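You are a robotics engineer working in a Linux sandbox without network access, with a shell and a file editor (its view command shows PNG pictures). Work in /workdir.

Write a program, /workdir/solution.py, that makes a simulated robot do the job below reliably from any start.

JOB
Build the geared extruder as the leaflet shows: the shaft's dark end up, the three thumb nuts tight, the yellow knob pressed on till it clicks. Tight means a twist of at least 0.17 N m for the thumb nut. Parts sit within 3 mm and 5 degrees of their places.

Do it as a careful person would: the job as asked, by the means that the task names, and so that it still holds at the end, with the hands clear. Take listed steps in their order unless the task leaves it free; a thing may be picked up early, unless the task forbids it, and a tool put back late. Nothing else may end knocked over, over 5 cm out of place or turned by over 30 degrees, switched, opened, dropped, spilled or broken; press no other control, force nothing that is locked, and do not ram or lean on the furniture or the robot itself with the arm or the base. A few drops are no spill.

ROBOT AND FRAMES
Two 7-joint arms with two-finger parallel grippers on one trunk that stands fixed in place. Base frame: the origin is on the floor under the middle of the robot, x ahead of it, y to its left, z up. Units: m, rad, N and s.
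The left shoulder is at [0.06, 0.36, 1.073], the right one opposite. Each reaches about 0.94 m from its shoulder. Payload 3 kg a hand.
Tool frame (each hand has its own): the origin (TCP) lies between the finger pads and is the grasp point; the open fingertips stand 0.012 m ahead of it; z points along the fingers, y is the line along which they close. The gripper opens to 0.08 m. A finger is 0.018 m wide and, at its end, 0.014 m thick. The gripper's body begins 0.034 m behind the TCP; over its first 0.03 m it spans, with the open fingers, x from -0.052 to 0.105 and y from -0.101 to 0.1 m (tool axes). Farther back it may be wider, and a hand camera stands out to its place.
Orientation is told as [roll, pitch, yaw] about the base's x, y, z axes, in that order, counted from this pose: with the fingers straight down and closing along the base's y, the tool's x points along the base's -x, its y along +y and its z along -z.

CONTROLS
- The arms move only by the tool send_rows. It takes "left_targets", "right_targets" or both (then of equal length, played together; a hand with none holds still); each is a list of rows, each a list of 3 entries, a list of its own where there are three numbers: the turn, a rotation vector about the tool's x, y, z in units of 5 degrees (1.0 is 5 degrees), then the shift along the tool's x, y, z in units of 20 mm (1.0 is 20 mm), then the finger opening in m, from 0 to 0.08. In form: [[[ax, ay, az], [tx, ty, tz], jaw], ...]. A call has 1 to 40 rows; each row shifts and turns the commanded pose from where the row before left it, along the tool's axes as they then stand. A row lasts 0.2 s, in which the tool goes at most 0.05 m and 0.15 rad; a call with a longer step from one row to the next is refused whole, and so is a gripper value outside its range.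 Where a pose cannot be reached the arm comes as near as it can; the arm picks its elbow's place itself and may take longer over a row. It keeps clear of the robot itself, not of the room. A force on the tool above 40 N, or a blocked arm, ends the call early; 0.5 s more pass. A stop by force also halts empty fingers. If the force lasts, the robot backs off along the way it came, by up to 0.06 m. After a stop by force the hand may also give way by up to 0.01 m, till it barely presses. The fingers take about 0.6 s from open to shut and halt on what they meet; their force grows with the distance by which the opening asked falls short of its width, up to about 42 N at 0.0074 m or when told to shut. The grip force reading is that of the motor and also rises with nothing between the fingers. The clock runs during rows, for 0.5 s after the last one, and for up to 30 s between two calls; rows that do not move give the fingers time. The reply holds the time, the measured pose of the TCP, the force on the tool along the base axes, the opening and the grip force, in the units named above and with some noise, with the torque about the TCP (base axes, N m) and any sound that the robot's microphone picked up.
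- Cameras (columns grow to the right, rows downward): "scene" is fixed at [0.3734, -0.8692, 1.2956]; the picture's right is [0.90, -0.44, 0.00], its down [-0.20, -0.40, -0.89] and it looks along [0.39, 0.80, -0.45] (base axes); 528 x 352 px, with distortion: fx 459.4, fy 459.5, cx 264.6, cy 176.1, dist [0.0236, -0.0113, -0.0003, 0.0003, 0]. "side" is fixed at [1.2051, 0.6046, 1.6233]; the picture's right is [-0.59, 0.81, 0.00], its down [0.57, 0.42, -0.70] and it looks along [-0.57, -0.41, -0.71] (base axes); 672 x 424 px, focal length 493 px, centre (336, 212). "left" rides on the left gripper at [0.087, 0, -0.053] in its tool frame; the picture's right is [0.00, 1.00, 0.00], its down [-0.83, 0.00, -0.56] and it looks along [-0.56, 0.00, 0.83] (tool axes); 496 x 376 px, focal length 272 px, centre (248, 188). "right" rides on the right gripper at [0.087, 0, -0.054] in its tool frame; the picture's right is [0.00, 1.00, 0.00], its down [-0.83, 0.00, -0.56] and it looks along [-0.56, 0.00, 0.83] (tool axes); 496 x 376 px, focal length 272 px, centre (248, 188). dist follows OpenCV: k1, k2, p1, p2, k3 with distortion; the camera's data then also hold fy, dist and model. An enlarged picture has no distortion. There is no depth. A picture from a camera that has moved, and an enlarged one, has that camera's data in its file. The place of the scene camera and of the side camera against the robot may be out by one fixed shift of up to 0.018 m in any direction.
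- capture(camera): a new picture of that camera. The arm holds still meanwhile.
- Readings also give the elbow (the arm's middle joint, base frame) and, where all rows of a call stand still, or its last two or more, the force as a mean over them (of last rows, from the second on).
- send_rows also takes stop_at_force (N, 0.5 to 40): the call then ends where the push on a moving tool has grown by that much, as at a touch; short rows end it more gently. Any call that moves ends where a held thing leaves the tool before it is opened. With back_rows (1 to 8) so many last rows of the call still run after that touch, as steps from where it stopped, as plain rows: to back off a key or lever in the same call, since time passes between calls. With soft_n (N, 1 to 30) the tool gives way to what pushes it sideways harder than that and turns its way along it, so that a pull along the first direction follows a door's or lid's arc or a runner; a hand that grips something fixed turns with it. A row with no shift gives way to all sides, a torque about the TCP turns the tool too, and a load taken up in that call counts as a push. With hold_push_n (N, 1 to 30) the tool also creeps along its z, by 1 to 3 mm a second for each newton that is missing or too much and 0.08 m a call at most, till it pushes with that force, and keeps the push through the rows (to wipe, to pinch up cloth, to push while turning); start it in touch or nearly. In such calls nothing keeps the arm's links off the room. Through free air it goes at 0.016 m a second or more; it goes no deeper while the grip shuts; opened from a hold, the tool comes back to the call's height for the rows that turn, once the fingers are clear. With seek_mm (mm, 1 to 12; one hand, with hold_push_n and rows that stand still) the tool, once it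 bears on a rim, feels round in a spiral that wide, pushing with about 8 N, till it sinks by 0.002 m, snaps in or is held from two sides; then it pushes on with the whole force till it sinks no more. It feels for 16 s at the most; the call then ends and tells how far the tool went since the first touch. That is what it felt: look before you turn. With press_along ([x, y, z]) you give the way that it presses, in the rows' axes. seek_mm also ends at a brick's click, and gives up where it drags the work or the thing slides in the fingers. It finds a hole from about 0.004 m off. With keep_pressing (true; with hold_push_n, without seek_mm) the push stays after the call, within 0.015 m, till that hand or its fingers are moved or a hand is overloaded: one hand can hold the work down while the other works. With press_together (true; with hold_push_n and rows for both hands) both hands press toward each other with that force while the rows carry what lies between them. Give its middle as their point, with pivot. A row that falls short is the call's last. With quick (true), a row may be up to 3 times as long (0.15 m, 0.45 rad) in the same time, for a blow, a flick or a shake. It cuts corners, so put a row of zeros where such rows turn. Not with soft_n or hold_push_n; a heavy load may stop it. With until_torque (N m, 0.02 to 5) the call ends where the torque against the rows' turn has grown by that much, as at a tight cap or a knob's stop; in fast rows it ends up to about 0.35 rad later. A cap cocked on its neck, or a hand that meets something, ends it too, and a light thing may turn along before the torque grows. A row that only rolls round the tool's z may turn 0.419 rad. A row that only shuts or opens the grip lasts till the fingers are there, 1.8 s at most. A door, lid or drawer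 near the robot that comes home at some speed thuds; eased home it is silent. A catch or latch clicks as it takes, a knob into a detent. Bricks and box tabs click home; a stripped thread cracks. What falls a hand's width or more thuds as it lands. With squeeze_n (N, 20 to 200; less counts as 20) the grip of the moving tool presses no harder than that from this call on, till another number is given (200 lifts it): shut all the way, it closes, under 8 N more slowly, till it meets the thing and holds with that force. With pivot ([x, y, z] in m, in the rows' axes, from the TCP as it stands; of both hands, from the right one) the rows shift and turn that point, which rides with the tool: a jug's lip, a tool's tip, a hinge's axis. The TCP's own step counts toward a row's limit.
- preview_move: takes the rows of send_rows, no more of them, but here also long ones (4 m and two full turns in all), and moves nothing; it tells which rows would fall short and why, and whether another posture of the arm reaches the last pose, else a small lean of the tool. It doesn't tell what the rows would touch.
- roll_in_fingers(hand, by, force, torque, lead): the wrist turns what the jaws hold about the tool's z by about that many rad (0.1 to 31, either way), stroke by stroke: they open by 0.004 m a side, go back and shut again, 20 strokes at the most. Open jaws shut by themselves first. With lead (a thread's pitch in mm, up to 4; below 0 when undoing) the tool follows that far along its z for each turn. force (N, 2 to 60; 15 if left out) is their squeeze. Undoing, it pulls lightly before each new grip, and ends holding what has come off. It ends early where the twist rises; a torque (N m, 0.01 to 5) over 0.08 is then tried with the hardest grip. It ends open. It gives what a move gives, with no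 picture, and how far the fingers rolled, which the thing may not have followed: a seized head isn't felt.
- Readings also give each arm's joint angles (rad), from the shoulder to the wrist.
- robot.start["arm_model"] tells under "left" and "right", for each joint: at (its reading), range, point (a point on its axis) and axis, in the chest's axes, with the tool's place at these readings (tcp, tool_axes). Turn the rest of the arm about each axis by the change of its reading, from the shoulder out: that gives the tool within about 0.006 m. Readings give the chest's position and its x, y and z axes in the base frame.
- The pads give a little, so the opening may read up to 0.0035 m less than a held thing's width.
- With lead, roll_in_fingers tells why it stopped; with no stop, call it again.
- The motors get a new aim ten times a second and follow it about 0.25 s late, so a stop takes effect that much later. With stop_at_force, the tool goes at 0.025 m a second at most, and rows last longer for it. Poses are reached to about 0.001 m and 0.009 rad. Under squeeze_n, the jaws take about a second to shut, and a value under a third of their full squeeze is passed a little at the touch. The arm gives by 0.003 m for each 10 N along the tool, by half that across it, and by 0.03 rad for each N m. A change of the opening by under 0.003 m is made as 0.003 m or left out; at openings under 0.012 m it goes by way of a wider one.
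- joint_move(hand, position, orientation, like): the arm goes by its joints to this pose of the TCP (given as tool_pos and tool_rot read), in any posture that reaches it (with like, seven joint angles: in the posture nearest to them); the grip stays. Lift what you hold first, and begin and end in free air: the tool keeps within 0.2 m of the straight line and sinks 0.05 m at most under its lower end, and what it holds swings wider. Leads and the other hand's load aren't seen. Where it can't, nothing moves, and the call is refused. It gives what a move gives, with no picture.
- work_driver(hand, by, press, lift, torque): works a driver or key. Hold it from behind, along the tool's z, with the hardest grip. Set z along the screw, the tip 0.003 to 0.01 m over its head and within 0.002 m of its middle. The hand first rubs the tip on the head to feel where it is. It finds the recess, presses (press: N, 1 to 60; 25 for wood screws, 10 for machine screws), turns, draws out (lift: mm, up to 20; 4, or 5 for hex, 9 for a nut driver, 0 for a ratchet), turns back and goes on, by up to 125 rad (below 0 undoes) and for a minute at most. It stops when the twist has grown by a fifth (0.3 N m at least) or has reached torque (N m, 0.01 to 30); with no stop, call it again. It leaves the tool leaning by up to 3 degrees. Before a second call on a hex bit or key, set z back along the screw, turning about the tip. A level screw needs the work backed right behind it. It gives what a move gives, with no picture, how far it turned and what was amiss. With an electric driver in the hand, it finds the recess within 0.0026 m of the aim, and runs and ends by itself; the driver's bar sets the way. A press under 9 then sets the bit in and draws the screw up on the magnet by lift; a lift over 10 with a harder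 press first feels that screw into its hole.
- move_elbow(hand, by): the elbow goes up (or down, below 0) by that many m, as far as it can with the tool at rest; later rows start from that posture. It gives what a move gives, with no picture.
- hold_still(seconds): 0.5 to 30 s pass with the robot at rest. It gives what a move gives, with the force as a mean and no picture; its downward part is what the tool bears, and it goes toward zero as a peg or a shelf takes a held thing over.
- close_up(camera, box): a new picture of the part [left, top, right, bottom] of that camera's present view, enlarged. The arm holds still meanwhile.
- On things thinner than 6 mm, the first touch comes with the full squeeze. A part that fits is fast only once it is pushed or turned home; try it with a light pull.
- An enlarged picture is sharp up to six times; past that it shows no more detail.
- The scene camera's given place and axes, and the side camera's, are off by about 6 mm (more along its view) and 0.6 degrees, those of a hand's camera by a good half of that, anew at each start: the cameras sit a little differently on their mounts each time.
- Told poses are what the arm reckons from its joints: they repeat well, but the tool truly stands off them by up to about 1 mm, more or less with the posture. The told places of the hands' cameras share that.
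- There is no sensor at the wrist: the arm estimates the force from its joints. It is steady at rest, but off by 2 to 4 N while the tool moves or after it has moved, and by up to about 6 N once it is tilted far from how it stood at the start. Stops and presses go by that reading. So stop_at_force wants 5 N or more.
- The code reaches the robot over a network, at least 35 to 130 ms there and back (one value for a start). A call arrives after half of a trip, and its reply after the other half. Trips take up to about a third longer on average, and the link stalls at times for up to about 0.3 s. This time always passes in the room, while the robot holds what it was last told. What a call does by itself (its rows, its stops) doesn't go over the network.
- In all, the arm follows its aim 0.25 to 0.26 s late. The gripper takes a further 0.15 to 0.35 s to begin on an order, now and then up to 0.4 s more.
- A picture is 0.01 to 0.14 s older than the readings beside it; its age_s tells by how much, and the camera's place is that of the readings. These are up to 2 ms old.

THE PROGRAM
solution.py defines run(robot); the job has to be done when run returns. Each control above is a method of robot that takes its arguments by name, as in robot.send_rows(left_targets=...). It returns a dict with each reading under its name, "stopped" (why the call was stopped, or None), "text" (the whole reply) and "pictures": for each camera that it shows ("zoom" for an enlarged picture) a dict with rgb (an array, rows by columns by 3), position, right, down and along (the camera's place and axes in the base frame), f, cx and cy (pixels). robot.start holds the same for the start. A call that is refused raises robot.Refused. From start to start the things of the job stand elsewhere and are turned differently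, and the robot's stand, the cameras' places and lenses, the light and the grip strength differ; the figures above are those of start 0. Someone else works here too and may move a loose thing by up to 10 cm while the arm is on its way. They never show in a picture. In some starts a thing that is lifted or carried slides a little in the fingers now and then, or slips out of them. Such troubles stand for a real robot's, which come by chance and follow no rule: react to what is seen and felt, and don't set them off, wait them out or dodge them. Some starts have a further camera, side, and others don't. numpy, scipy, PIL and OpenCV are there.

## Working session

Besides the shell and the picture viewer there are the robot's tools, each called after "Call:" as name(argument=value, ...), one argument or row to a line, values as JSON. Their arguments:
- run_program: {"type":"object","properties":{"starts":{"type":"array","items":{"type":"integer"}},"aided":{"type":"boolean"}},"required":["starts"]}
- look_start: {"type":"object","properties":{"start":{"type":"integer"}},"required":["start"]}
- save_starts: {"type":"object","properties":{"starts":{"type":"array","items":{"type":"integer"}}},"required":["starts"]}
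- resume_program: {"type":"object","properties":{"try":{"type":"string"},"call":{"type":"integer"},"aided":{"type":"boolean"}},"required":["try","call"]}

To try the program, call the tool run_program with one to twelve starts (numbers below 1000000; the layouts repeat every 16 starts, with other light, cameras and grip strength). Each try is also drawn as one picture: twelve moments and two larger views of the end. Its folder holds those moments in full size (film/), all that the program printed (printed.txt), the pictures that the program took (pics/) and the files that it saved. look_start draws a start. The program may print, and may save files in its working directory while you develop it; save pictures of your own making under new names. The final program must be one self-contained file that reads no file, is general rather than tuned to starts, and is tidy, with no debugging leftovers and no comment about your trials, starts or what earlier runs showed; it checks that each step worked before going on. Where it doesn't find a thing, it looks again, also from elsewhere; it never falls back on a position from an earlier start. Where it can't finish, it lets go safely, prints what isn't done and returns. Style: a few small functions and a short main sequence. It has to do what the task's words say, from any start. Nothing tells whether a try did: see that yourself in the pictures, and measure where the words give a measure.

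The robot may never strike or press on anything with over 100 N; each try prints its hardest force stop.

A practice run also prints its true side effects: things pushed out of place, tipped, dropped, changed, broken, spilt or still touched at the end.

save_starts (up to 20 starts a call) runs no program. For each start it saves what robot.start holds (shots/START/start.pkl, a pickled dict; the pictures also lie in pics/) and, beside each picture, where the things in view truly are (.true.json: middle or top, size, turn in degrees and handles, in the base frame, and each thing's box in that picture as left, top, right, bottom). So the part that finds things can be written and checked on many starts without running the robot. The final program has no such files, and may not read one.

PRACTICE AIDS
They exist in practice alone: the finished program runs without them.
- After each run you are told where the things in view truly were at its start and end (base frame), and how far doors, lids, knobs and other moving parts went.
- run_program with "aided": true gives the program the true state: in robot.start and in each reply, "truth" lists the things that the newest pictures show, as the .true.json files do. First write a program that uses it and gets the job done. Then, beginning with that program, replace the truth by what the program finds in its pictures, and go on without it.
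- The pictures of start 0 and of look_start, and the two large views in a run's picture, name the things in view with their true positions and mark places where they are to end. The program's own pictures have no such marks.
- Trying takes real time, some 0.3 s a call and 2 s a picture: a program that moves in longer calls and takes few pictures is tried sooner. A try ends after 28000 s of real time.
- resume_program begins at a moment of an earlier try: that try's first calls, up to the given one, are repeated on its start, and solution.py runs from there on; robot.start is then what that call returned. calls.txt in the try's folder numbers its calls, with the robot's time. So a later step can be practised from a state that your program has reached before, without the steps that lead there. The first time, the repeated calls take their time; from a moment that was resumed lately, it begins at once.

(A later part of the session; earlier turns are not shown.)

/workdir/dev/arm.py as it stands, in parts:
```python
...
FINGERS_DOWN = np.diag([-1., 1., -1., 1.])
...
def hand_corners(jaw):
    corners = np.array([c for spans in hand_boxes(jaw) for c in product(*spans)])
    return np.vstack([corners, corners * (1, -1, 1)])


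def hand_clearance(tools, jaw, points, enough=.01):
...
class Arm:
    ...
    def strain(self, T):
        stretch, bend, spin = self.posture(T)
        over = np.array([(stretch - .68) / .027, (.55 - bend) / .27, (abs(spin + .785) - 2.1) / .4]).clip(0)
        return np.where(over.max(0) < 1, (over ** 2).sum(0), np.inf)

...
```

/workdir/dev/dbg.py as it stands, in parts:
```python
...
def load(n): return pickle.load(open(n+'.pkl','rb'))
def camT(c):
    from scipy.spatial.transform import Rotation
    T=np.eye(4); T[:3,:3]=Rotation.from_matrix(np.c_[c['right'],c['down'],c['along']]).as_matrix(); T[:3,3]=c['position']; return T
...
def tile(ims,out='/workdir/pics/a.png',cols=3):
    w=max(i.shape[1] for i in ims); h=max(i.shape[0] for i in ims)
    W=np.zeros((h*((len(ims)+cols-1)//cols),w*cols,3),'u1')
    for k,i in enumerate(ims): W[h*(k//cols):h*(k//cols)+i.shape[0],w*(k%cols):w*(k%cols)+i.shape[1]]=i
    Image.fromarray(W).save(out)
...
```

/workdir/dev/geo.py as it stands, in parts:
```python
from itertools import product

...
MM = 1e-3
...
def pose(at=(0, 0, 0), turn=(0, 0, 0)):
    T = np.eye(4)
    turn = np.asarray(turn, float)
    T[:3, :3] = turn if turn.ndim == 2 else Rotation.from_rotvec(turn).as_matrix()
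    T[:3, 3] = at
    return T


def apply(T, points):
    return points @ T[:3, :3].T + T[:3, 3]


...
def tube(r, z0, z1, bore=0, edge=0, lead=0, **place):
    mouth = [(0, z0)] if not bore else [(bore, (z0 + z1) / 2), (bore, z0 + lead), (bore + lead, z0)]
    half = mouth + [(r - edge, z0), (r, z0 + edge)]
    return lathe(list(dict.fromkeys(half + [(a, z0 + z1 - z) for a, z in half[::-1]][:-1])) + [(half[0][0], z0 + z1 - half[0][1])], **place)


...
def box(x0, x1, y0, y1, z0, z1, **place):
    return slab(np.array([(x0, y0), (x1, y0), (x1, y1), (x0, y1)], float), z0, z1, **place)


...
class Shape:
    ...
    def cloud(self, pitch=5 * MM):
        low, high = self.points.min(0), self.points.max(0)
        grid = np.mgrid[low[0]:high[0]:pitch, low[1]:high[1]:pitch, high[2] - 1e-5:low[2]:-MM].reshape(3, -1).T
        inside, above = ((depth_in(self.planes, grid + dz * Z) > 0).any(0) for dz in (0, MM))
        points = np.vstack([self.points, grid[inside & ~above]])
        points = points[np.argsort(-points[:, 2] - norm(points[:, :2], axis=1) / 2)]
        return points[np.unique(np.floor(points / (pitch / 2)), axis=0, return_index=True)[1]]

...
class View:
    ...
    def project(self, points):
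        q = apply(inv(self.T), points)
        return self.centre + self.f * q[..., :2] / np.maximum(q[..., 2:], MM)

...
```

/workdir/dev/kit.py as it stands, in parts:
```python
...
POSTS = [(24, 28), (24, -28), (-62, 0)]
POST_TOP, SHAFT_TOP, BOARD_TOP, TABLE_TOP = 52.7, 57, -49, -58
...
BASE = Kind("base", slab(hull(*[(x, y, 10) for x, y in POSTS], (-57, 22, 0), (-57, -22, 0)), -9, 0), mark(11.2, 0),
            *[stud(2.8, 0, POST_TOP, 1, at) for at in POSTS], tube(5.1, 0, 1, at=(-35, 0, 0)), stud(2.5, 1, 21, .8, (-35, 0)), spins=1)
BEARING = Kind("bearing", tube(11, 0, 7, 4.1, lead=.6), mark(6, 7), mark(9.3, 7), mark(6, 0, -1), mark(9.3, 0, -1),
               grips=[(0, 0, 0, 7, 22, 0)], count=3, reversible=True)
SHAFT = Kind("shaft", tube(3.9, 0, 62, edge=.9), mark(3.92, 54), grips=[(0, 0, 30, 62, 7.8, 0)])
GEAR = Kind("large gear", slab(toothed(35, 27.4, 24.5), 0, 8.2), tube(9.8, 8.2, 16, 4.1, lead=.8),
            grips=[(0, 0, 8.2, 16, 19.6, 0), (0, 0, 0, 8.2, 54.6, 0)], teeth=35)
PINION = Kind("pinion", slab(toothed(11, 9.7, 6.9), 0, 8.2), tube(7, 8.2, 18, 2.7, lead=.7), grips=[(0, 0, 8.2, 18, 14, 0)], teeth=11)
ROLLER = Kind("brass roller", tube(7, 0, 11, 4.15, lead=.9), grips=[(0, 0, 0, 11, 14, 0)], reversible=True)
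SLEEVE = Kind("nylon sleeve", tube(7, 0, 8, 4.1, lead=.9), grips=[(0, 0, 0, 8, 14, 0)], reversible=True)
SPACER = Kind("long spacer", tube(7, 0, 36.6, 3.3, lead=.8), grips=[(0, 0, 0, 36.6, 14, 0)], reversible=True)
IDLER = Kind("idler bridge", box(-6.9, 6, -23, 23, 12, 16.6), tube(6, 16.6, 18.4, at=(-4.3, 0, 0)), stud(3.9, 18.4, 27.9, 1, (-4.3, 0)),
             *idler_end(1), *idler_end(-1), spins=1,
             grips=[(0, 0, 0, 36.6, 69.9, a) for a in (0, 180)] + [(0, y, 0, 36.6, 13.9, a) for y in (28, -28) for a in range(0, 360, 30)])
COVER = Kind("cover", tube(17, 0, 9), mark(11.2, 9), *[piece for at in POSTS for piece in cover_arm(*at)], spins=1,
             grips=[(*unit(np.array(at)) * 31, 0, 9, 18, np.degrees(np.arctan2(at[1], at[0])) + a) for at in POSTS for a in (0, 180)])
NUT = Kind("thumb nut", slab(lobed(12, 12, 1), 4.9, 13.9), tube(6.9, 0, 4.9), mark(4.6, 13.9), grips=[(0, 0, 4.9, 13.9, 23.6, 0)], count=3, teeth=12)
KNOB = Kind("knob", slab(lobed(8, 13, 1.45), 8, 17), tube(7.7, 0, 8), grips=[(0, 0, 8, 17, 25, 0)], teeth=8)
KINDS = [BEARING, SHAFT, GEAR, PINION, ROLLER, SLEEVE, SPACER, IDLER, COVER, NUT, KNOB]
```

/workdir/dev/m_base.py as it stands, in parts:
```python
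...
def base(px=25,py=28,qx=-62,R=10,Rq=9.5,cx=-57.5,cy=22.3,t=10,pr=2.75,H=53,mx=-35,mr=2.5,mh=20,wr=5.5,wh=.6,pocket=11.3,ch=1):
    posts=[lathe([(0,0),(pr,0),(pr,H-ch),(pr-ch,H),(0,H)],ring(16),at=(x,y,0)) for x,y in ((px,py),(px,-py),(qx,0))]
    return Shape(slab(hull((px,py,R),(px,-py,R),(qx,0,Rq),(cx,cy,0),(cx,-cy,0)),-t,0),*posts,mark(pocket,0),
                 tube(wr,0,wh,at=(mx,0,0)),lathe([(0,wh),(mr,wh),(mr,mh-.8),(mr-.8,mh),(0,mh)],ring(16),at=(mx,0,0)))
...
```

Call:
run_program(
  starts=[0,6,13],
  aided=true,
)

```text
start 0: the program ran to its end; ended at 16 s after 15 calls; force stops 0; side effects: none; picture: runs/008_start0/film.png
truly, at the start (base frame, m): sealed bearing middle [0.745, 0.125, 0.758], turned -90.0 degrees; sealed bearing middle [0.745, 0.185, 0.758], turned -90.0 degrees; sealed bearing middle [0.745, 0.245, 0.758], turned -90.0 degrees; drive shaft middle [0.745, 0.305, 0.78], turned -90.0 degrees; large gear middle [0.815, 0.242, 0.76], turned -76.0 degrees; pinion middle [0.707, 0.194, 0.758], turned 47.0 degrees; brass drive roller middle [0.804, 0.343, 0.754], turned 28.0 degrees; nylon sleeve middle [0.855, 0.295, 0.759], turned -90.0 degrees; idler bridge middle [0.811, 0.099, 0.767], turned 77.0 degrees; long spacer middle [0.728, -0.172, 0.767], turned -161.0 degrees; bearing cover middle [0.835, -0.224, 0.763], turned -90.0 degrees; thumb nut middle [0.679, -0.359, 0.747], turned -39.0 degrees; thumb nut middle [0.815, -0.346, 0.756], turned 158.0 degrees; thumb nut middle [0.934, -0.41, 0.747], turned -14.0 degrees; feed knob middle [0.681, -0.118, 0.751], turned 52.0 degrees; extruder base middle [0.795, 0.004, 0.8], turned -90.0 degrees
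truly, at the end (base frame, m): sealed bearing middle [0.745, 0.125, 0.758], turned -90.0 degrees; sealed bearing middle [0.745, 0.185, 0.758], turned -90.0 degrees; sealed bearing middle [0.745, 0.245, 0.758], turned -90.0 degrees; drive shaft middle [0.745, 0.305, 0.78], turned -90.0 degrees; large gear middle [0.815, 0.242, 0.76], turned -76.0 degrees; pinion middle [0.707, 0.194, 0.758], turned 47.0 degrees; brass drive roller middle [0.804, 0.343, 0.754], turned 28.0 degrees; nylon sleeve middle [0.855, 0.295, 0.759], turned -90.0 degrees; idler bridge middle [0.811, 0.099, 0.767], turned 77.0 degrees; long spacer middle [0.728, -0.172, 0.767], turned -161.0 degrees; bearing cover middle [0.835, -0.224, 0.763], turned -90.0 degrees; thumb nut middle [0.679, -0.359, 0.747], turned -39.0 degrees; thumb nut middle [0.815, -0.346, 0.756], turned 158.0 degrees; thumb nut middle [0.934, -0.41, 0.747], turned -14.0 degrees; feed knob middle [0.681, -0.118, 0.751], turned 52.0 degrees; yellow towel middle [1.025, 0.489, 0.765], its own corners [[1.055, 0.589, 0.748], [0.955, 0.508, 0.741], [0.999, 0.368, 0.743], [1.074, 0.536, 0.755]], 20% lying open
wall 06:52:06
right 0 0.1586285297074831 [ 0.595  0.457 -2.081] [ 0.734 -0.001  0.987] [ 0.574 -0.    -0.819]
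None 1.8254613876342773 3.1 [ 0.601 -0.445 -0.309] [-0.    -0.008 -0.023] [0.312, 0.571, 0.222, 1.651, -0.848, 0.517, -2.009]
 pic 0.4740865230560303
 pic 0.43314385414123535
right -0.21 0.5617467641345285 [ 0.571  0.477 -2.776] [ 0.776 -0.211  0.991] [ 0.423 -0.    -0.906]
None 0.813866376876831 4.7 [-0.559  0.155  0.483] [ 0.104 -0.153 -0.043] [-0.138, 0.497, 0.386, 1.765, -0.511, 0.525, -2.58]
 pic 0.6054637432098389
 pic 0.4631617069244385
right -0.42 1.0116988785063539 [ 0.667  1.479 -0.076] [ 0.742 -0.419  0.988] [-0.259  0.    -0.966]
None 1.8558330535888672 8.4 [ 0.433  0.445 -0.008] [ 0.277  0.183 -0.304] [-0.021, 0.691, -0.091, 1.23, 0.038, 1.487, -0.101]
 pic 0.4514327049255371
 pic 0.48227572441101074
left 0.21 0.5670978775976065 [ 0.572  0.479 -2.779] [0.778 0.211 0.991] [ 0.423 -0.    -0.906]
None 2.0240163803100586 12.1 [-0.131  1.452  2.183] [-0.208  0.076  0.224] [0.03, 0.473, 0.195, 1.766, -0.346, 0.503, -2.683]
 pic 0.5572402477264404
 pic 0.44919800758361816
left 0.42 1.0209140455829728 [ 0.665  1.474 -0.076] [0.74  0.419 0.987] [-0.259  0.    -0.966]
None 1.8473567962646484 15.6 [ 0.564 -0.752  0.664] [ 0.332 -0.103  0.083] [0.126, 0.7, -0.302, 1.244, 0.155, 1.482, -0.164]
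 pic 0.43369269371032715
 pic 0.5070397853851318
total 13.268989086151123 06:52:19

start 6: the program ran to its end; ended at 15 s after 15 calls; force stops 0; side effects: none; picture: runs/008_start6/film.png
truly, at the start (base frame, m): sealed bearing middle [0.745, 0.125, 0.758], turned -90.0 degrees; sealed bearing middle [0.745, 0.185, 0.758], turned -90.0 degrees; sealed bearing middle [0.745, 0.245, 0.758], turned -90.0 degrees; drive shaft middle [0.745, 0.305, 0.78], turned -90.0 degrees; large gear middle [0.85, 0.241, 0.757], turned -172.0 degrees; pinion middle [0.698, 0.111, 0.758], turned 34.0 degrees; brass drive roller middle [0.756, 0.278, 0.754], turned -79.0 degrees; nylon sleeve middle [0.855, 0.295, 0.759], turned -90.0 degrees; idler bridge middle [0.669, 0.023, 0.754], turned 19.0 degrees; long spacer middle [0.662, -0.197, 0.746], turned 97.0 degrees; bearing cover middle [0.835, -0.224, 0.763], turned -90.0 degrees; thumb nut middle [0.682, -0.293, 0.751], turned 64.0 degrees; thumb nut middle [0.765, -0.297, 0.756], turned 87.0 degrees; thumb nut middle [0.743, -0.362, 0.751], turned 55.0 degrees; feed knob middle [0.697, -0.176, 0.757], turned -156.0 degrees; extruder base middle [0.795, 0.004, 0.8], turned -90.0 degrees
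truly, at the end (base frame, m): sealed bearing middle [0.745, 0.125, 0.758], turned -90.0 degrees; sealed bearing middle [0.745, 0.185, 0.758], turned -90.0 degrees; sealed bearing middle [0.745, 0.245, 0.758], turned -90.0 degrees; drive shaft middle [0.745, 0.305, 0.78], turned -90.0 degrees; large gear middle [0.85, 0.241, 0.757], turned -172.0 degrees; pinion middle [0.698, 0.111, 0.758], turned 34.0 degrees; brass drive roller middle [0.756, 0.278, 0.754], turned -79.0 degrees; nylon sleeve middle [0.855, 0.295, 0.759], turned -90.0 degrees; idler bridge middle [0.669, 0.023, 0.754], turned 19.0 degrees; long spacer middle [0.662, -0.197, 0.746], turned 97.0 degrees; bearing cover middle [0.835, -0.224, 0.763], turned -90.0 degrees; thumb nut middle [0.682, -0.293, 0.751], turned 64.0 degrees; thumb nut middle [0.765, -0.297, 0.756], turned 87.0 degrees; thumb nut middle [0.743, -0.362, 0.751], turned 55.0 degrees; feed knob middle [0.697, -0.176, 0.757], turned -156.0 degrees; yellow towel middle [1.025, 0.489, 0.765], its own corners [[1.055, 0.589, 0.748], [0.955, 0.508, 0.741], [0.999, 0.368, 0.743], [1.074, 0.536, 0.755]], 20% lying open
wall 06:52:06
right 0 0.1720149182476101 [ 0.594  0.456 -2.079] [ 0.733 -0.002  0.987] [ 0.574 -0.    -0.819]
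None 1.7386443614959717 3.0 [-0.512 -0.108 -0.685] [-0.469 -0.068  0.507] [0.318, 0.564, 0.216, 1.66, -0.85, 0.513, -2.014]
 pic 0.43651247024536133
 pic 0.4214208126068115
right -0.21 0.5585295454166804 [ 0.57   0.475 -2.777] [ 0.775 -0.212  0.991] [ 0.423 -0.    -0.906]
None 0.7412910461425781 4.5 [-2.02  -0.608 -1.08 ] [ 0.624  0.188 -0.203] [-0.145, 0.49, 0.387, 1.778, -0.496, 0.518, -2.588]
 pic 0.43373751640319824
 pic 0.40889430046081543
right -0.42 1.0060243507366498 [ 0.668  1.483 -0.074] [ 0.743 -0.418  0.988] [-0.259  0.    -0.966]
None 1.749098539352417 8.2 [-0.527  0.308 -0.446] [ 0.     0.011 -0.401] [-0.014, 0.688, -0.094, 1.236, 0.037, 1.482, -0.096]
 pic 0.5591113567352295
 pic 0.4110546112060547
left 0.21 0.557443278466768 [ 0.571  0.478 -2.776] [0.777 0.21  0.991] [ 0.423 -0.    -0.906]
None 1.3990602493286133 10.9 [-0.213 -0.161 -0.108] [-0.104  0.076 -0.082] [-0.028, 0.48, 0.262, 1.768, -0.407, 0.51, -2.646]
 pic 0.4717719554901123
 pic 0.4344935417175293
left 0.42 1.0104925580861104 [ 0.667  1.479 -0.077] [0.741 0.42  0.988] [-0.259  0.    -0.966]
None 1.7106678485870361 14.4 [-0.668 -0.439  0.967] [ 0.333 -0.102  0.427] [0.059, 0.688, -0.202, 1.246, 0.096, 1.478, -0.129]
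 pic 0.5634193420410156
 pic 0.49259114265441895
total 12.019790887832642 06:52:18

start 13: the program ran to its end; ended at 16 s after 15 calls; force stops 0; side effects: none; picture: runs/008_start13/film.png
truly, at the start (base frame, m): sealed bearing middle [0.745, 0.175, 0.758], turned -90.0 degrees; sealed bearing middle [0.745, 0.235, 0.758], turned -90.0 degrees; sealed bearing middle [0.745, 0.295, 0.758], turned -90.0 degrees; drive shaft middle [0.745, 0.355, 0.78], turned -90.0 degrees; large gear middle [0.825, 0.22, 0.757], turned -166.0 degrees; pinion middle [0.658, 0.04, 0.749], turned -114.0 degrees; brass drive roller middle [0.656, 0.308, 0.746], turned -36.0 degrees; nylon sleeve middle [0.855, 0.345, 0.759], turned -90.0 degrees; idler bridge middle [0.698, -0.033, 0.767], turned -170.0 degrees; long spacer middle [0.701, -0.149, 0.767], turned -69.0 degrees; bearing cover middle [0.835, -0.174, 0.763], turned -90.0 degrees; thumb nut middle [0.923, -0.318, 0.75], turned 11.0 degrees; thumb nut middle [0.763, -0.258, 0.756], turned -160.0 degrees; thumb nut middle [0.929, -0.255, 0.749], turned -30.0 degrees; feed knob middle [0.704, -0.21, 0.757], turned 12.0 degrees; extruder base middle [0.795, 0.054, 0.8], turned -90.0 degrees
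truly, at the end (base frame, m): sealed bearing middle [0.745, 0.175, 0.758], turned -90.0 degrees; sealed bearing middle [0.745, 0.235, 0.758], turned -90.0 degrees; sealed bearing middle [0.745, 0.295, 0.758], turned -90.0 degrees; drive shaft middle [0.745, 0.355, 0.78], turned -90.0 degrees; large gear middle [0.825, 0.22, 0.757], turned -166.0 degrees; pinion middle [0.658, 0.04, 0.749], turned -114.0 degrees; brass drive roller middle [0.656, 0.308, 0.746], turned -36.0 degrees; nylon sleeve middle [0.855, 0.345, 0.759], turned -90.0 degrees; idler bridge middle [0.698, -0.033, 0.767], turned -170.0 degrees; long spacer middle [0.701, -0.149, 0.767], turned -69.0 degrees; bearing cover middle [0.835, -0.174, 0.763], turned -90.0 degrees; thumb nut middle [0.923, -0.318, 0.75], turned 11.0 degrees; thumb nut middle [0.763, -0.258, 0.756], turned -160.0 degrees; thumb nut middle [0.929, -0.255, 0.749], turned -30.0 degrees; feed knob middle [0.704, -0.21, 0.757], turned 12.0 degrees; yellow towel middle [1.025, 0.539, 0.765], its own corners [[1.055, 0.639, 0.748], [0.955, 0.558, 0.741], [0.999, 0.418, 0.743], [1.074, 0.586, 0.755]], 20% lying open
wall 06:52:06
right 0 0.15636321581237564 [ 0.595  0.457 -2.082] [ 0.735 -0.001  0.987] [ 0.574 -0.    -0.819]
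None 1.7122538089752197 3.0 [0.467 0.368 0.127] [-0.234 -0.123  0.213] [0.283, 0.576, 0.26, 1.644, -0.878, 0.532, -2.0]
 pic 0.47581934928894043
 pic 0.4715304374694824
right -0.21 0.5604638788942946 [ 0.571  0.477 -2.777] [ 0.776 -0.211  0.991] [ 0.423 -0.    -0.906]
None 1.1266796588897705 5.2 [-1.421  1.468 -1.355] [ 0.104 -0.039 -0.272] [-0.161, 0.504, 0.414, 1.763, -0.539, 0.534, -2.557]
 pic 0.5794014930725098
 pic 0.4482603073120117
right -0.42 1.0108050161870499 [ 0.667  1.479 -0.076] [ 0.742 -0.419  0.988] [-0.259  0.    -0.966]
None 2.2853000164031982 9.5 [ 1.116 -2.468 -0.016] [-0.166  0.241  0.159] [-0.038, 0.693, -0.065, 1.225, 0.014, 1.489, -0.098]
 pic 0.4265120029449463
 pic 0.45670533180236816
left 0.21 0.5570858582715583 [ 0.573  0.48  -2.778] [0.778 0.211 0.991] [ 0.423 -0.    -0.906]
None 1.4468555450439453 12.2 [ 0.295  0.087 -0.312] [ 0.207 -0.096 -0.223] [0.033, 0.478, 0.194, 1.765, -0.358, 0.499, -2.681]
 pic 0.5897753238677979
 pic 0.45564937591552734
left 0.42 1.0122820763226648 [ 0.665  1.475 -0.076] [0.74  0.419 0.988] [-0.259  0.    -0.966]
None 1.7645459175109863 15.8 [-0.612 -0.287 -0.714] [-0.056  0.298  0.301] [0.122, 0.7, -0.298, 1.244, 0.159, 1.487, -0.164]
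 pic 0.5169644355773926
 pic 0.5176281929016113
total 13.32042384147644 06:52:20
```

```bash
cd /workdir/dev; cat > ortho.py <<'E'
from dbg import *
from arm import *
def ortho(d,z=.749,x=(.56,1.02),y=(-.58,.58),res=.0006,names=None):
    xs=np.arange(x[1],x[0],-res); ys=np.arange(y[1],y[0],-res); P=np.stack([*np.meshgrid(xs,ys,indexing='ij'),np.full((len(xs),len(ys)),z)],-1)
    out=np.zeros((len(xs),len(ys),3),'u1'); best=np.full(out.shape[:2],-1.)
    for n in names or [f's{i}' for i in range(10)]:
        c=load(d+'/'+n); v=View(c,camT(c)); uv=v.project(P).astype('f4'); m=np.minimum(uv,np.array(v.rgb.shape[1::-1])-uv).min(-1)
        k=(m>best)&(m>0); out[k]=cv2.remap(v.rgb,uv,None,cv2.INTER_LINEAR)[k]; best[k]=m[k]
    return out
if __name__=='__main__':
    import sys
    tile([ortho('/workdir/runs/'+a) for a in sys.argv[1:]],cols=1)
E
python3 ortho.py 008_start6 008_start13
```

```text
(no output)
```

View /workdir/pics/a.png

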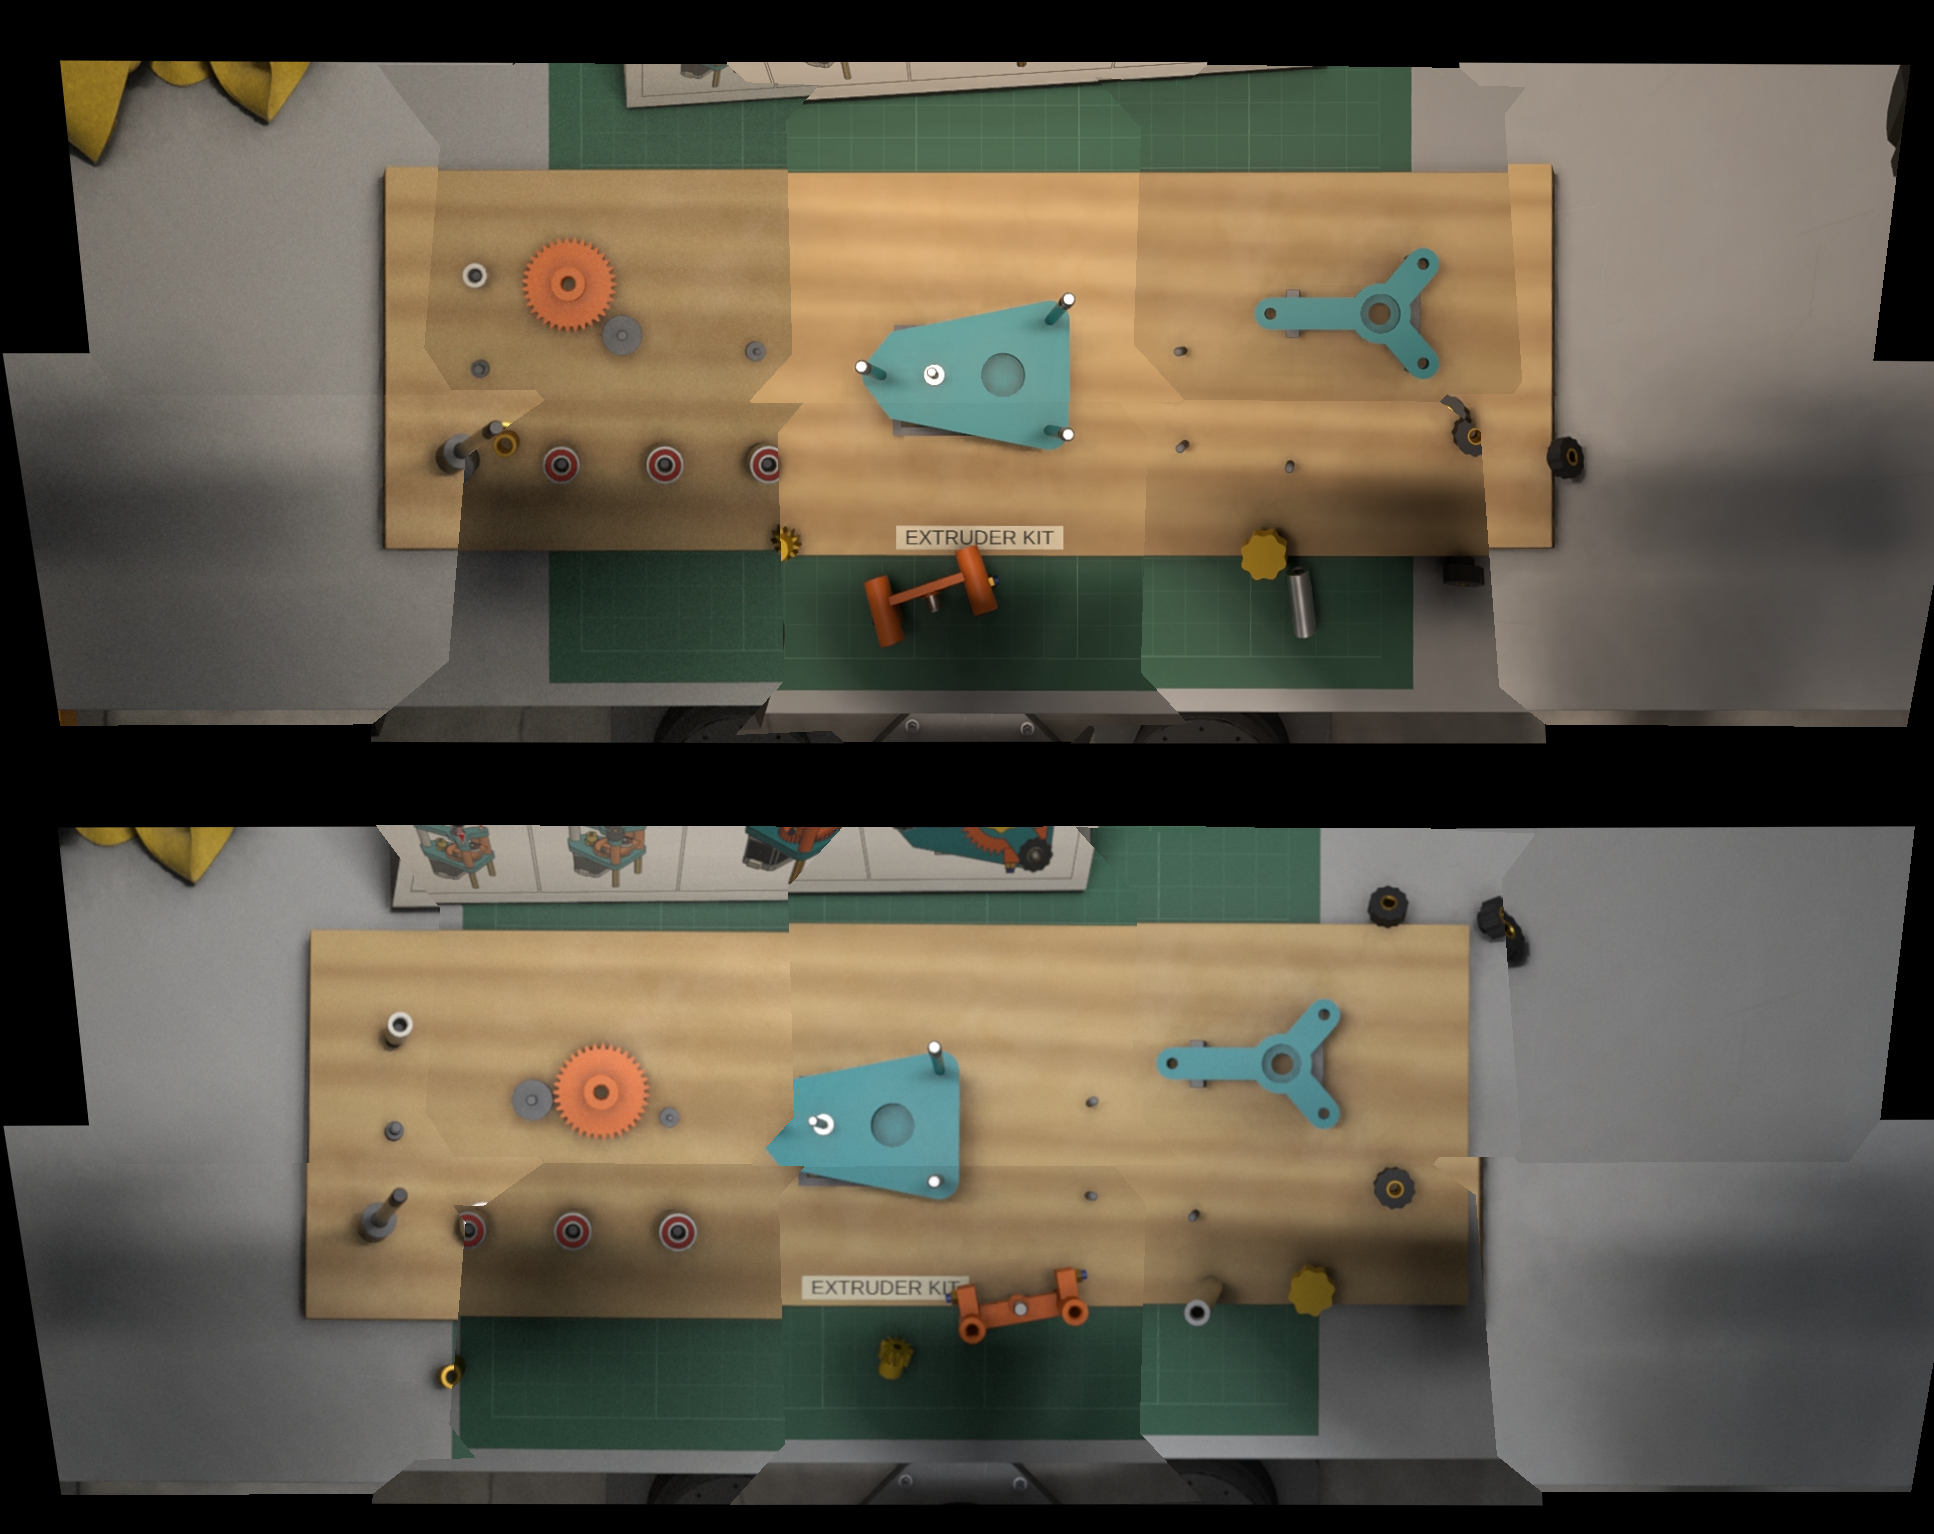

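```bash
cd /workdir/dev; cat >> kit.py <<'E'

HOLDERS = [(-140, -50, 7, 6), (-200, -50, 7, 6), (-260, -50, 7, 6), (-320, -50, 10, 16), (-310, 60, 6, 6), (-310, 5, 6, 6), (-225, 25, 12, 6),
           (-145, 15, 6, 6), (110, 18, 3, 8), (110, -38, 3, 8), (175, -50, 3, 8)]
BOARD = box(-365, 335, -106, 124, TABLE_TOP, BOARD_TOP)
JIG = Shape(BOARD, box(-57, -13, -22, 22, BOARD_TOP, -9), box(171, 180, 26, 54, BOARD_TOP, BOARD_TOP + 10), box(243, 253, 5, 75, BOARD_TOP, BOARD_TOP + 10),
            *[tube(r, BOARD_TOP, BOARD_TOP + h, at=(x, y, 0)) for x, y, r, h in HOLDERS],
            *[tube(3, BOARD_TOP, BOARD_TOP + 12, at=(x, y, 0)) for x, y, _, _ in HOLDERS], *[tube(6, BOARD_TOP, -9, at=(*at, 0)) for at in POSTS[:2]])
JIG_CLOUD = JIG.cloud()
E
cat > plan.py <<'E'
from arm import *
from kit import *

GAP = 2 * MM
FLIP = pose(turn=np.pi * X)
SPINS = np.array([pose(turn=a * Z) for a in np.linspace(0, 2 * np.pi, 48, endpoint=False)])
Grasp = namedtuple("Grasp", "cost tool width")
Plan = namedtuple("Plan", "cost arm grasp start goal")


def raised(T, height):
    return pose(height * Z) @ T


def tilt_of(T):
    return np.arccos(np.clip(T[..., 2, 2], -1, 1))


def crowding(gap):
    return np.where(gap > .7 * MM, (2 * MM / np.maximum(gap, .1 * MM)) ** 2, np.inf)


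@cache
def grasps_of(kind):
    found = []
    for x, y, z0, z1, width, heading in kind.grips:
        top = pose(np.array([x, y, z1]) * MM, np.radians(heading) * Z)
        line = apply(top, -np.arange(0, z1 - z0, .25)[:, None] * Z * MM)
        choices = np.array(list(product(np.radians(np.arange(-52.5, 53, 7.5)), (-5, -2.5, 0, 2.5, 5), (8, 6.5, 5, 2.5, -1, -6, -13))))
        tools = np.array([top @ pose(turn=pitch * Y) @ FINGERS_DOWN @ pose(-np.array([px, 0, pz]) * MM) for pitch, px, pz in choices])
        gaps = hand_clearance(tools, width * MM + 2 * GAP, kind.cloud)
        for tool, gap, (pitch, _, _) in zip(tools, gaps, choices):
            q = apply(inv(tool), line) / MM
            held = q[(abs(q[:, 0]) < 8) & (abs(q[:, 2] - 2.3) < 9.2)]
            if len(held) >= 12:
                lever = norm(apply(inv(tool), kind.shape.middle)[:2]) / .02
                cost = (20 / len(held)) ** 2 + (held[:, 0].mean() / 6) ** 2 + (pitch / .45) ** 2 + crowding(gap) / 2 + lever
                found.append(Grasp(float(cost), tool, width * MM))
    return sorted((g for g in found if g.cost < np.inf), key=lambda g: g.cost)


def alike(kind, T):
    poses = T @ SPINS[:kind.spins]
    return np.vstack([poses, poses @ pose(kind.height * Z) @ FLIP]) if kind.reversible else poses


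class Room:
    def __init__(self, base, things, near):
        clouds = [apply(base, JIG_CLOUD), apply(base, BASE.cloud), *[apply(t.T, t.kind.cloud) for t in things]]
        points = np.vstack(clouds)
        distance = norm(points[:, :2] - near[:2], axis=1)
        self.base, self.points = base, points[(distance < .06) | (distance < .15) & (np.arange(len(points)) % 3 == 0)]

    def clearance(self, tools, jaw, enough=.008):
        local = inv(self.base) @ tools
        _, y, z = (local[:, :3, :3] @ hand_corners(jaw).T + local[:, :3, 3:]).transpose(1, 0, 2)
        height = z - TABLE_TOP * MM
        leaflet = np.where(height < .32, .16 + .4 * height - y, 1)
        return np.minimum(hand_clearance(tools, jaw, self.points, enough), np.minimum(height, leaflet).min(1))

    def cheapest(self, arm, tools, jaw, costs, limit):
        costs = costs + np.maximum(arm.strain(tools), arm.strain(raised(tools, .06)))
        order = np.argsort(costs)
        best, choice = limit, None
        for k in np.array_split(order, len(order) // 12 + 1):
            k = k[costs[k] < best]
            if len(k):
                total = costs[k] + crowding(self.clearance(tools[k], jaw))
                for j in np.argsort(total):
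                    if total[j] < best and self.clearance(np.array([raised(tools[k[j]], h) for h in (.005, .012, .025)]), jaw).min() > .7 * MM:
                        best, choice = total[j], k[j]
        return best, choice


def best_plan(arms, kind, starts, here, goals, goal_costs, there, limit=40):
    best = Plan(limit, None, None, None, None)
    for grasp in grasps_of(kind):
        if grasp.cost >= best.cost:
            break
        jaw = grasp.width + 2 * GAP
        for arm in arms:
            picks, places = starts @ grasp.tool, goals @ grasp.tool
            pick_costs = np.where(tilt_of(picks) > np.radians(125), (abs(picks[:, 2, 1]) / .15) ** 2, np.inf)
            spare = best.cost - grasp.cost
            least = (pick_costs + arm.strain(picks)).min()
            place_cost, goal = there.cheapest(arm, places, jaw, goal_costs, spare - least)
            if goal is not None:
                pick_cost, start = here.cheapest(arm, picks, jaw, pick_costs, spare - place_cost)
                if start is not None:
                    best = Plan(grasp.cost + pick_cost + place_cost, arm, grasp, starts[start], goals[goal])
    return best if best.arm else None
E
sed -i 's/^from itertools import product$/from collections import namedtuple\nfrom functools import cache\nfrom itertools import product/' geo.py
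cat > truthy.py <<'E'
import json,glob,pickle
from plan import *
NAMES={'sealed bearing':BEARING,'drive shaft':SHAFT,'large gear':GEAR,'pinion':PINION,'brass drive roller':ROLLER,'nylon sleeve':SLEEVE,'idler bridge':IDLER,'long spacer':SPACER,'bearing cover':COVER,'thumb nut':NUT,'feed knob':KNOB,'extruder base':BASE}
def layout(s):
    T={}
    for f in glob.glob(f'/workdir/shots/{s%16}/pics/*.true.json'):
        for t in json.load(open(f))['things']: T[(t['name'],tuple(t['centre']))]=t
    return [t for t in T.values() if t['name'] in NAMES]
def rough(t):
    k=NAMES[t['name']]; R=pose(turn=np.radians(t['yaw'])*Z)
    m=k.shape.middle if k is not BASE else np.array([-.019,0,.002])
    return k,pose(np.array(t['centre'])-R[:3,:3]@m,R[:3,:3])
class Robot:
    def __init__(s,n): s.start=pickle.load(open(f'/workdir/shots/{n%16}/start.pkl','rb'))
E
cat > t_plan.py <<'E'
from truthy import *
import time,sys
np.set_printoptions(precision=1,suppress=True)
Thing=namedtuple('Thing','kind T')
STEPS=[(BEARING,(0,0,-5),(1,2,3)),(SHAFT,(0,0,-5),(0,)),(GEAR,(0,0,2),(0,3,6)),(PINION,(-35,0,1),(0,2,4)),(ROLLER,(0,0,18),(0,3,6,10)),(SLEEVE,(0,0,29),(0,3,6)),(SPACER,(-62,0,0),(0,3,6)),(IDLER,(24,0,0),(0,3,6)),
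 (BEARING,(19.7,0,18.4),(0,2,4,6,7.5)),(COVER,(0,0,36.6),(0,2,4)),(BEARING,(0,0,40.6),(1,2,3)),(NUT,(24,28,51),(0,)),(NUT,(24,-28,51),(0,)),(NUT,(-62,0,51),(0,)),(KNOB,(0,0,49),(0,))]
for k in KINDS:
    t=time.time(); g=grasps_of(k); print(k.name,len(g),round(g[0].cost,2),'%.2f'%(time.time()-t),end='; ')
print(len(JIG_CLOUD))
for s in map(int,sys.argv[1:]):
    L=layout(s); r=Robot(s); arms=[Arm(r,'left'),Arm(r,'right')]
    things=[Thing(*rough(t)) for t in L if t['name']!='extruder base']
    cover=[t for t in things if t.kind is COVER][0]; base=pose([.795,cover.T[1,3]+.228,.798],-np.pi/2*Z)
    for kind,at,rel in STEPS:
        th=[t for t in things if t.kind is kind and t.T[2,3]<.78][0]; rest=[t for t in things if t is not th]
        seat=base@pose(np.array(at)*MM); t=time.time()
        goals=np.vstack([raised(seat@SPINS[:kind.spins],h*MM) for h in rel]); gc=np.repeat((np.array(rel)/max(max(rel),1))**2*2,kind.spins)
        p=best_plan(arms,kind,alike(kind,th.T),Room(base,rest,th.T[:3,3]),goals,gc,Room(base,rest,seat[:3,3]))
        if p:
            G=p.grasp.tool; tool=inv(base)@p.goal@G
            print(s,kind.name,'%.1fs'%(time.time()-t),p.arm.name,'cost %.1f g %.1f'%(p.cost,p.grasp.cost),'pitch %.0f'%np.degrees(np.arcsin(G[2,0])),'w',p.grasp.width,'tcp',G[:3,3]*1e3,'rel %.1f'%((p.goal-seat)[2,3]*1e3),'closing %.0f'%np.degrees(np.arctan2(tool[1,1],tool[0,1])),'gap %.1f'%(1e3*Room(base,rest,seat[:3,3]).clearance((p.goal@G)[None],p.grasp.width+2*GAP)[0]),'strain %.1f %.1f'%(p.arm.strain(p.start@G),p.arm.strain(p.goal@G)))
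        else: print(s,kind.name,'none','%.1fs'%(time.time()-t))
        things=rest+[Thing(kind,seat)]
E
python3 t_plan.py 7 8
```

```text
bearing 450 1.01 0.03; shaft 505 0.58 0.03; large gear 508 0.92 0.06; pinion 178 1.1 0.03; brass roller 497 0.71 0.03; nylon sleeve 450 0.89 0.03; long spacer 505 0.58 0.03; idler bridge 5056 0.92 0.87; cover 2340 1.41 0.17; thumb nut 450 0.93 0.03; knob 450 1.2 0.06; 9792
7 bearing none 1.7s
7 shaft 0.1s left cost 1.4 g 1.1 pitch 15 w 0.0078 tcp [ 1.5  0.  48.1] rel 0.0 closing -8 gap 7.1 strain 0.0 0.1
7 large gear 0.9s left cost 4.2 g 3.1 pitch 15 w 0.019600000000000003 tcp [-0.3  0.  24.4] rel 3.0 closing -8 gap 4.1 strain 0.0 0.2
7 pinion 0.1s left cost 2.6 g 1.5 pitch -7 w 0.014 tcp [-0.8  0.  24.4] rel 0.0 closing 128 gap 2.9 strain 0.0 0.5
7 brass roller 0.6s left cost 2.7 g 1.8 pitch -15 w 0.014 tcp [-1.7  0.  17.3] rel 3.0 closing 172 gap 5.0 strain 0.0 0.1
7 nylon sleeve 0.5s left cost 3.0 g 1.5 pitch -15 w 0.014 tcp [-1.3  0.  12.8] rel 0.0 closing 150 gap 2.0 strain 0.0 0.1
7 long spacer 0.1s left cost 1.0 g 0.7 pitch -7 w 0.014 tcp [-1.7  0.  30.3] rel 0.0 closing 128 gap 5.1 strain 0.0 0.1
7 idler bridge 0.2s right cost 1.8 g 1.2 pitch -15 w 0.0699 tcp [ 2.2 -0.  35. ] rel 0.0 closing -90 gap 6.1 strain 0.0 0.3
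7 bearing none 2.1s
7 cover 1.1s right cost 3.9 g 2.3 pitch -22 w 0.018000000000000002 tcp [-26.8  -0.   12.7] rel 0.0 closing -90 gap 8.0 strain 0.6 1.0
7 bearing none 1.5s
7 thumb nut 0.4s right cost 3.5 g 2.3 pitch -22 w 0.023600000000000003 tcp [-4.8  0.  18.9] rel 0.0 closing 180 gap 8.0 strain 0.9 0.0
7 thumb nut 0.1s right cost 1.4 g 0.9 pitch 0 w 0.023600000000000003 tcp [ 0.   0.  16.4] rel 0.0 closing -120 gap 8.0 strain 0.0 0.1
7 thumb nut 0.3s right cost 2.4 g 2.0 pitch -22 w 0.023600000000000003 tcp [-1.9  0.  18.5] rel 0.0 closing -158 gap 8.0 strain 0.0 0.0
7 knob 0.2s right cost 2.2 g 1.6 pitch -15 w 0.025 tcp [-3.1  0.  18.8] rel 0.0 closing 180 gap 4.4 strain 0.0 0.0
8 bearing 2.0s right cost 10.4 g 2.5 pitch 0 w 0.022 tcp [ 0.  0. 15.] rel 3.0 closing -90 gap 0.9 strain 0.8 0.1
8 shaft 0.3s left cost 3.2 g 2.6 pitch -30 w 0.0078 tcp [-3.8  0.  58.6] rel 0.0 closing 142 gap 7.2 strain 0.0 0.5
8 large gear 1.1s left cost 10.8 g 5.6 pitch -38 w 0.019600000000000003 tcp [-0.9  0.  25.4] rel 3.0 closing 128 gap 1.1 strain 0.0 0.8
8 pinion 0.1s right cost 2.4 g 1.5 pitch -7 w 0.014 tcp [-0.8  0.  24.4] rel 0.0 closing 128 gap 2.9 strain 0.0 0.3
8 brass roller 0.9s right cost 3.7 g 1.8 pitch -15 w 0.014 tcp [-1.7  0.  17.3] rel 3.0 closing -173 gap 5.1 strain 0.9 0.0
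8 nylon sleeve 0.7s left cost 4.6 g 2.5 pitch -30 w 0.014 tcp [-2.5  0.  12.3] rel 0.0 closing 142 gap 2.0 strain 0.0 0.6
8 long spacer 0.1s right cost 1.0 g 0.7 pitch -7 w 0.014 tcp [-1.7  0.  30.3] rel 0.0 closing -120 gap 6.2 strain 0.0 0.1
8 idler bridge 0.0s right cost 1.1 g 0.9 pitch 0 w 0.0699 tcp [ 0.   0.  30.6] rel 0.0 closing -90 gap 6.1 strain 0.0 0.0
8 bearing none 2.9s
8 cover 0.1s right cost 2.0 g 1.5 pitch -7 w 0.018000000000000002 tcp [-28.2  -0.   11.2] rel 0.0 closing -90 gap 8.0 strain 0.3 0.1
8 bearing none 1.6s
8 thumb nut 0.1s right cost 1.5 g 1.3 pitch -7 w 0.023600000000000003 tcp [-0.7  0.  18.9] rel 0.0 closing -165 gap 8.0 strain 0.0 0.0
8 thumb nut 0.1s right cost 1.2 g 0.9 pitch 0 w 0.023600000000000003 tcp [ 0.   0.  16.4] rel 0.0 closing 180 gap 8.0 strain 0.0 0.0
8 thumb nut 0.1s right cost 1.5 g 1.3 pitch -7 w 0.023600000000000003 tcp [-0.7  0.  18.9] rel 0.0 closing -158 gap 8.0 strain 0.0 0.0
8 knob 0.0s right cost 1.5 g 1.2 pitch 0 w 0.025 tcp [ 0.   0.  19.5] rel 0.0 closing 180 gap 7.0 strain 0.0 0.1
```

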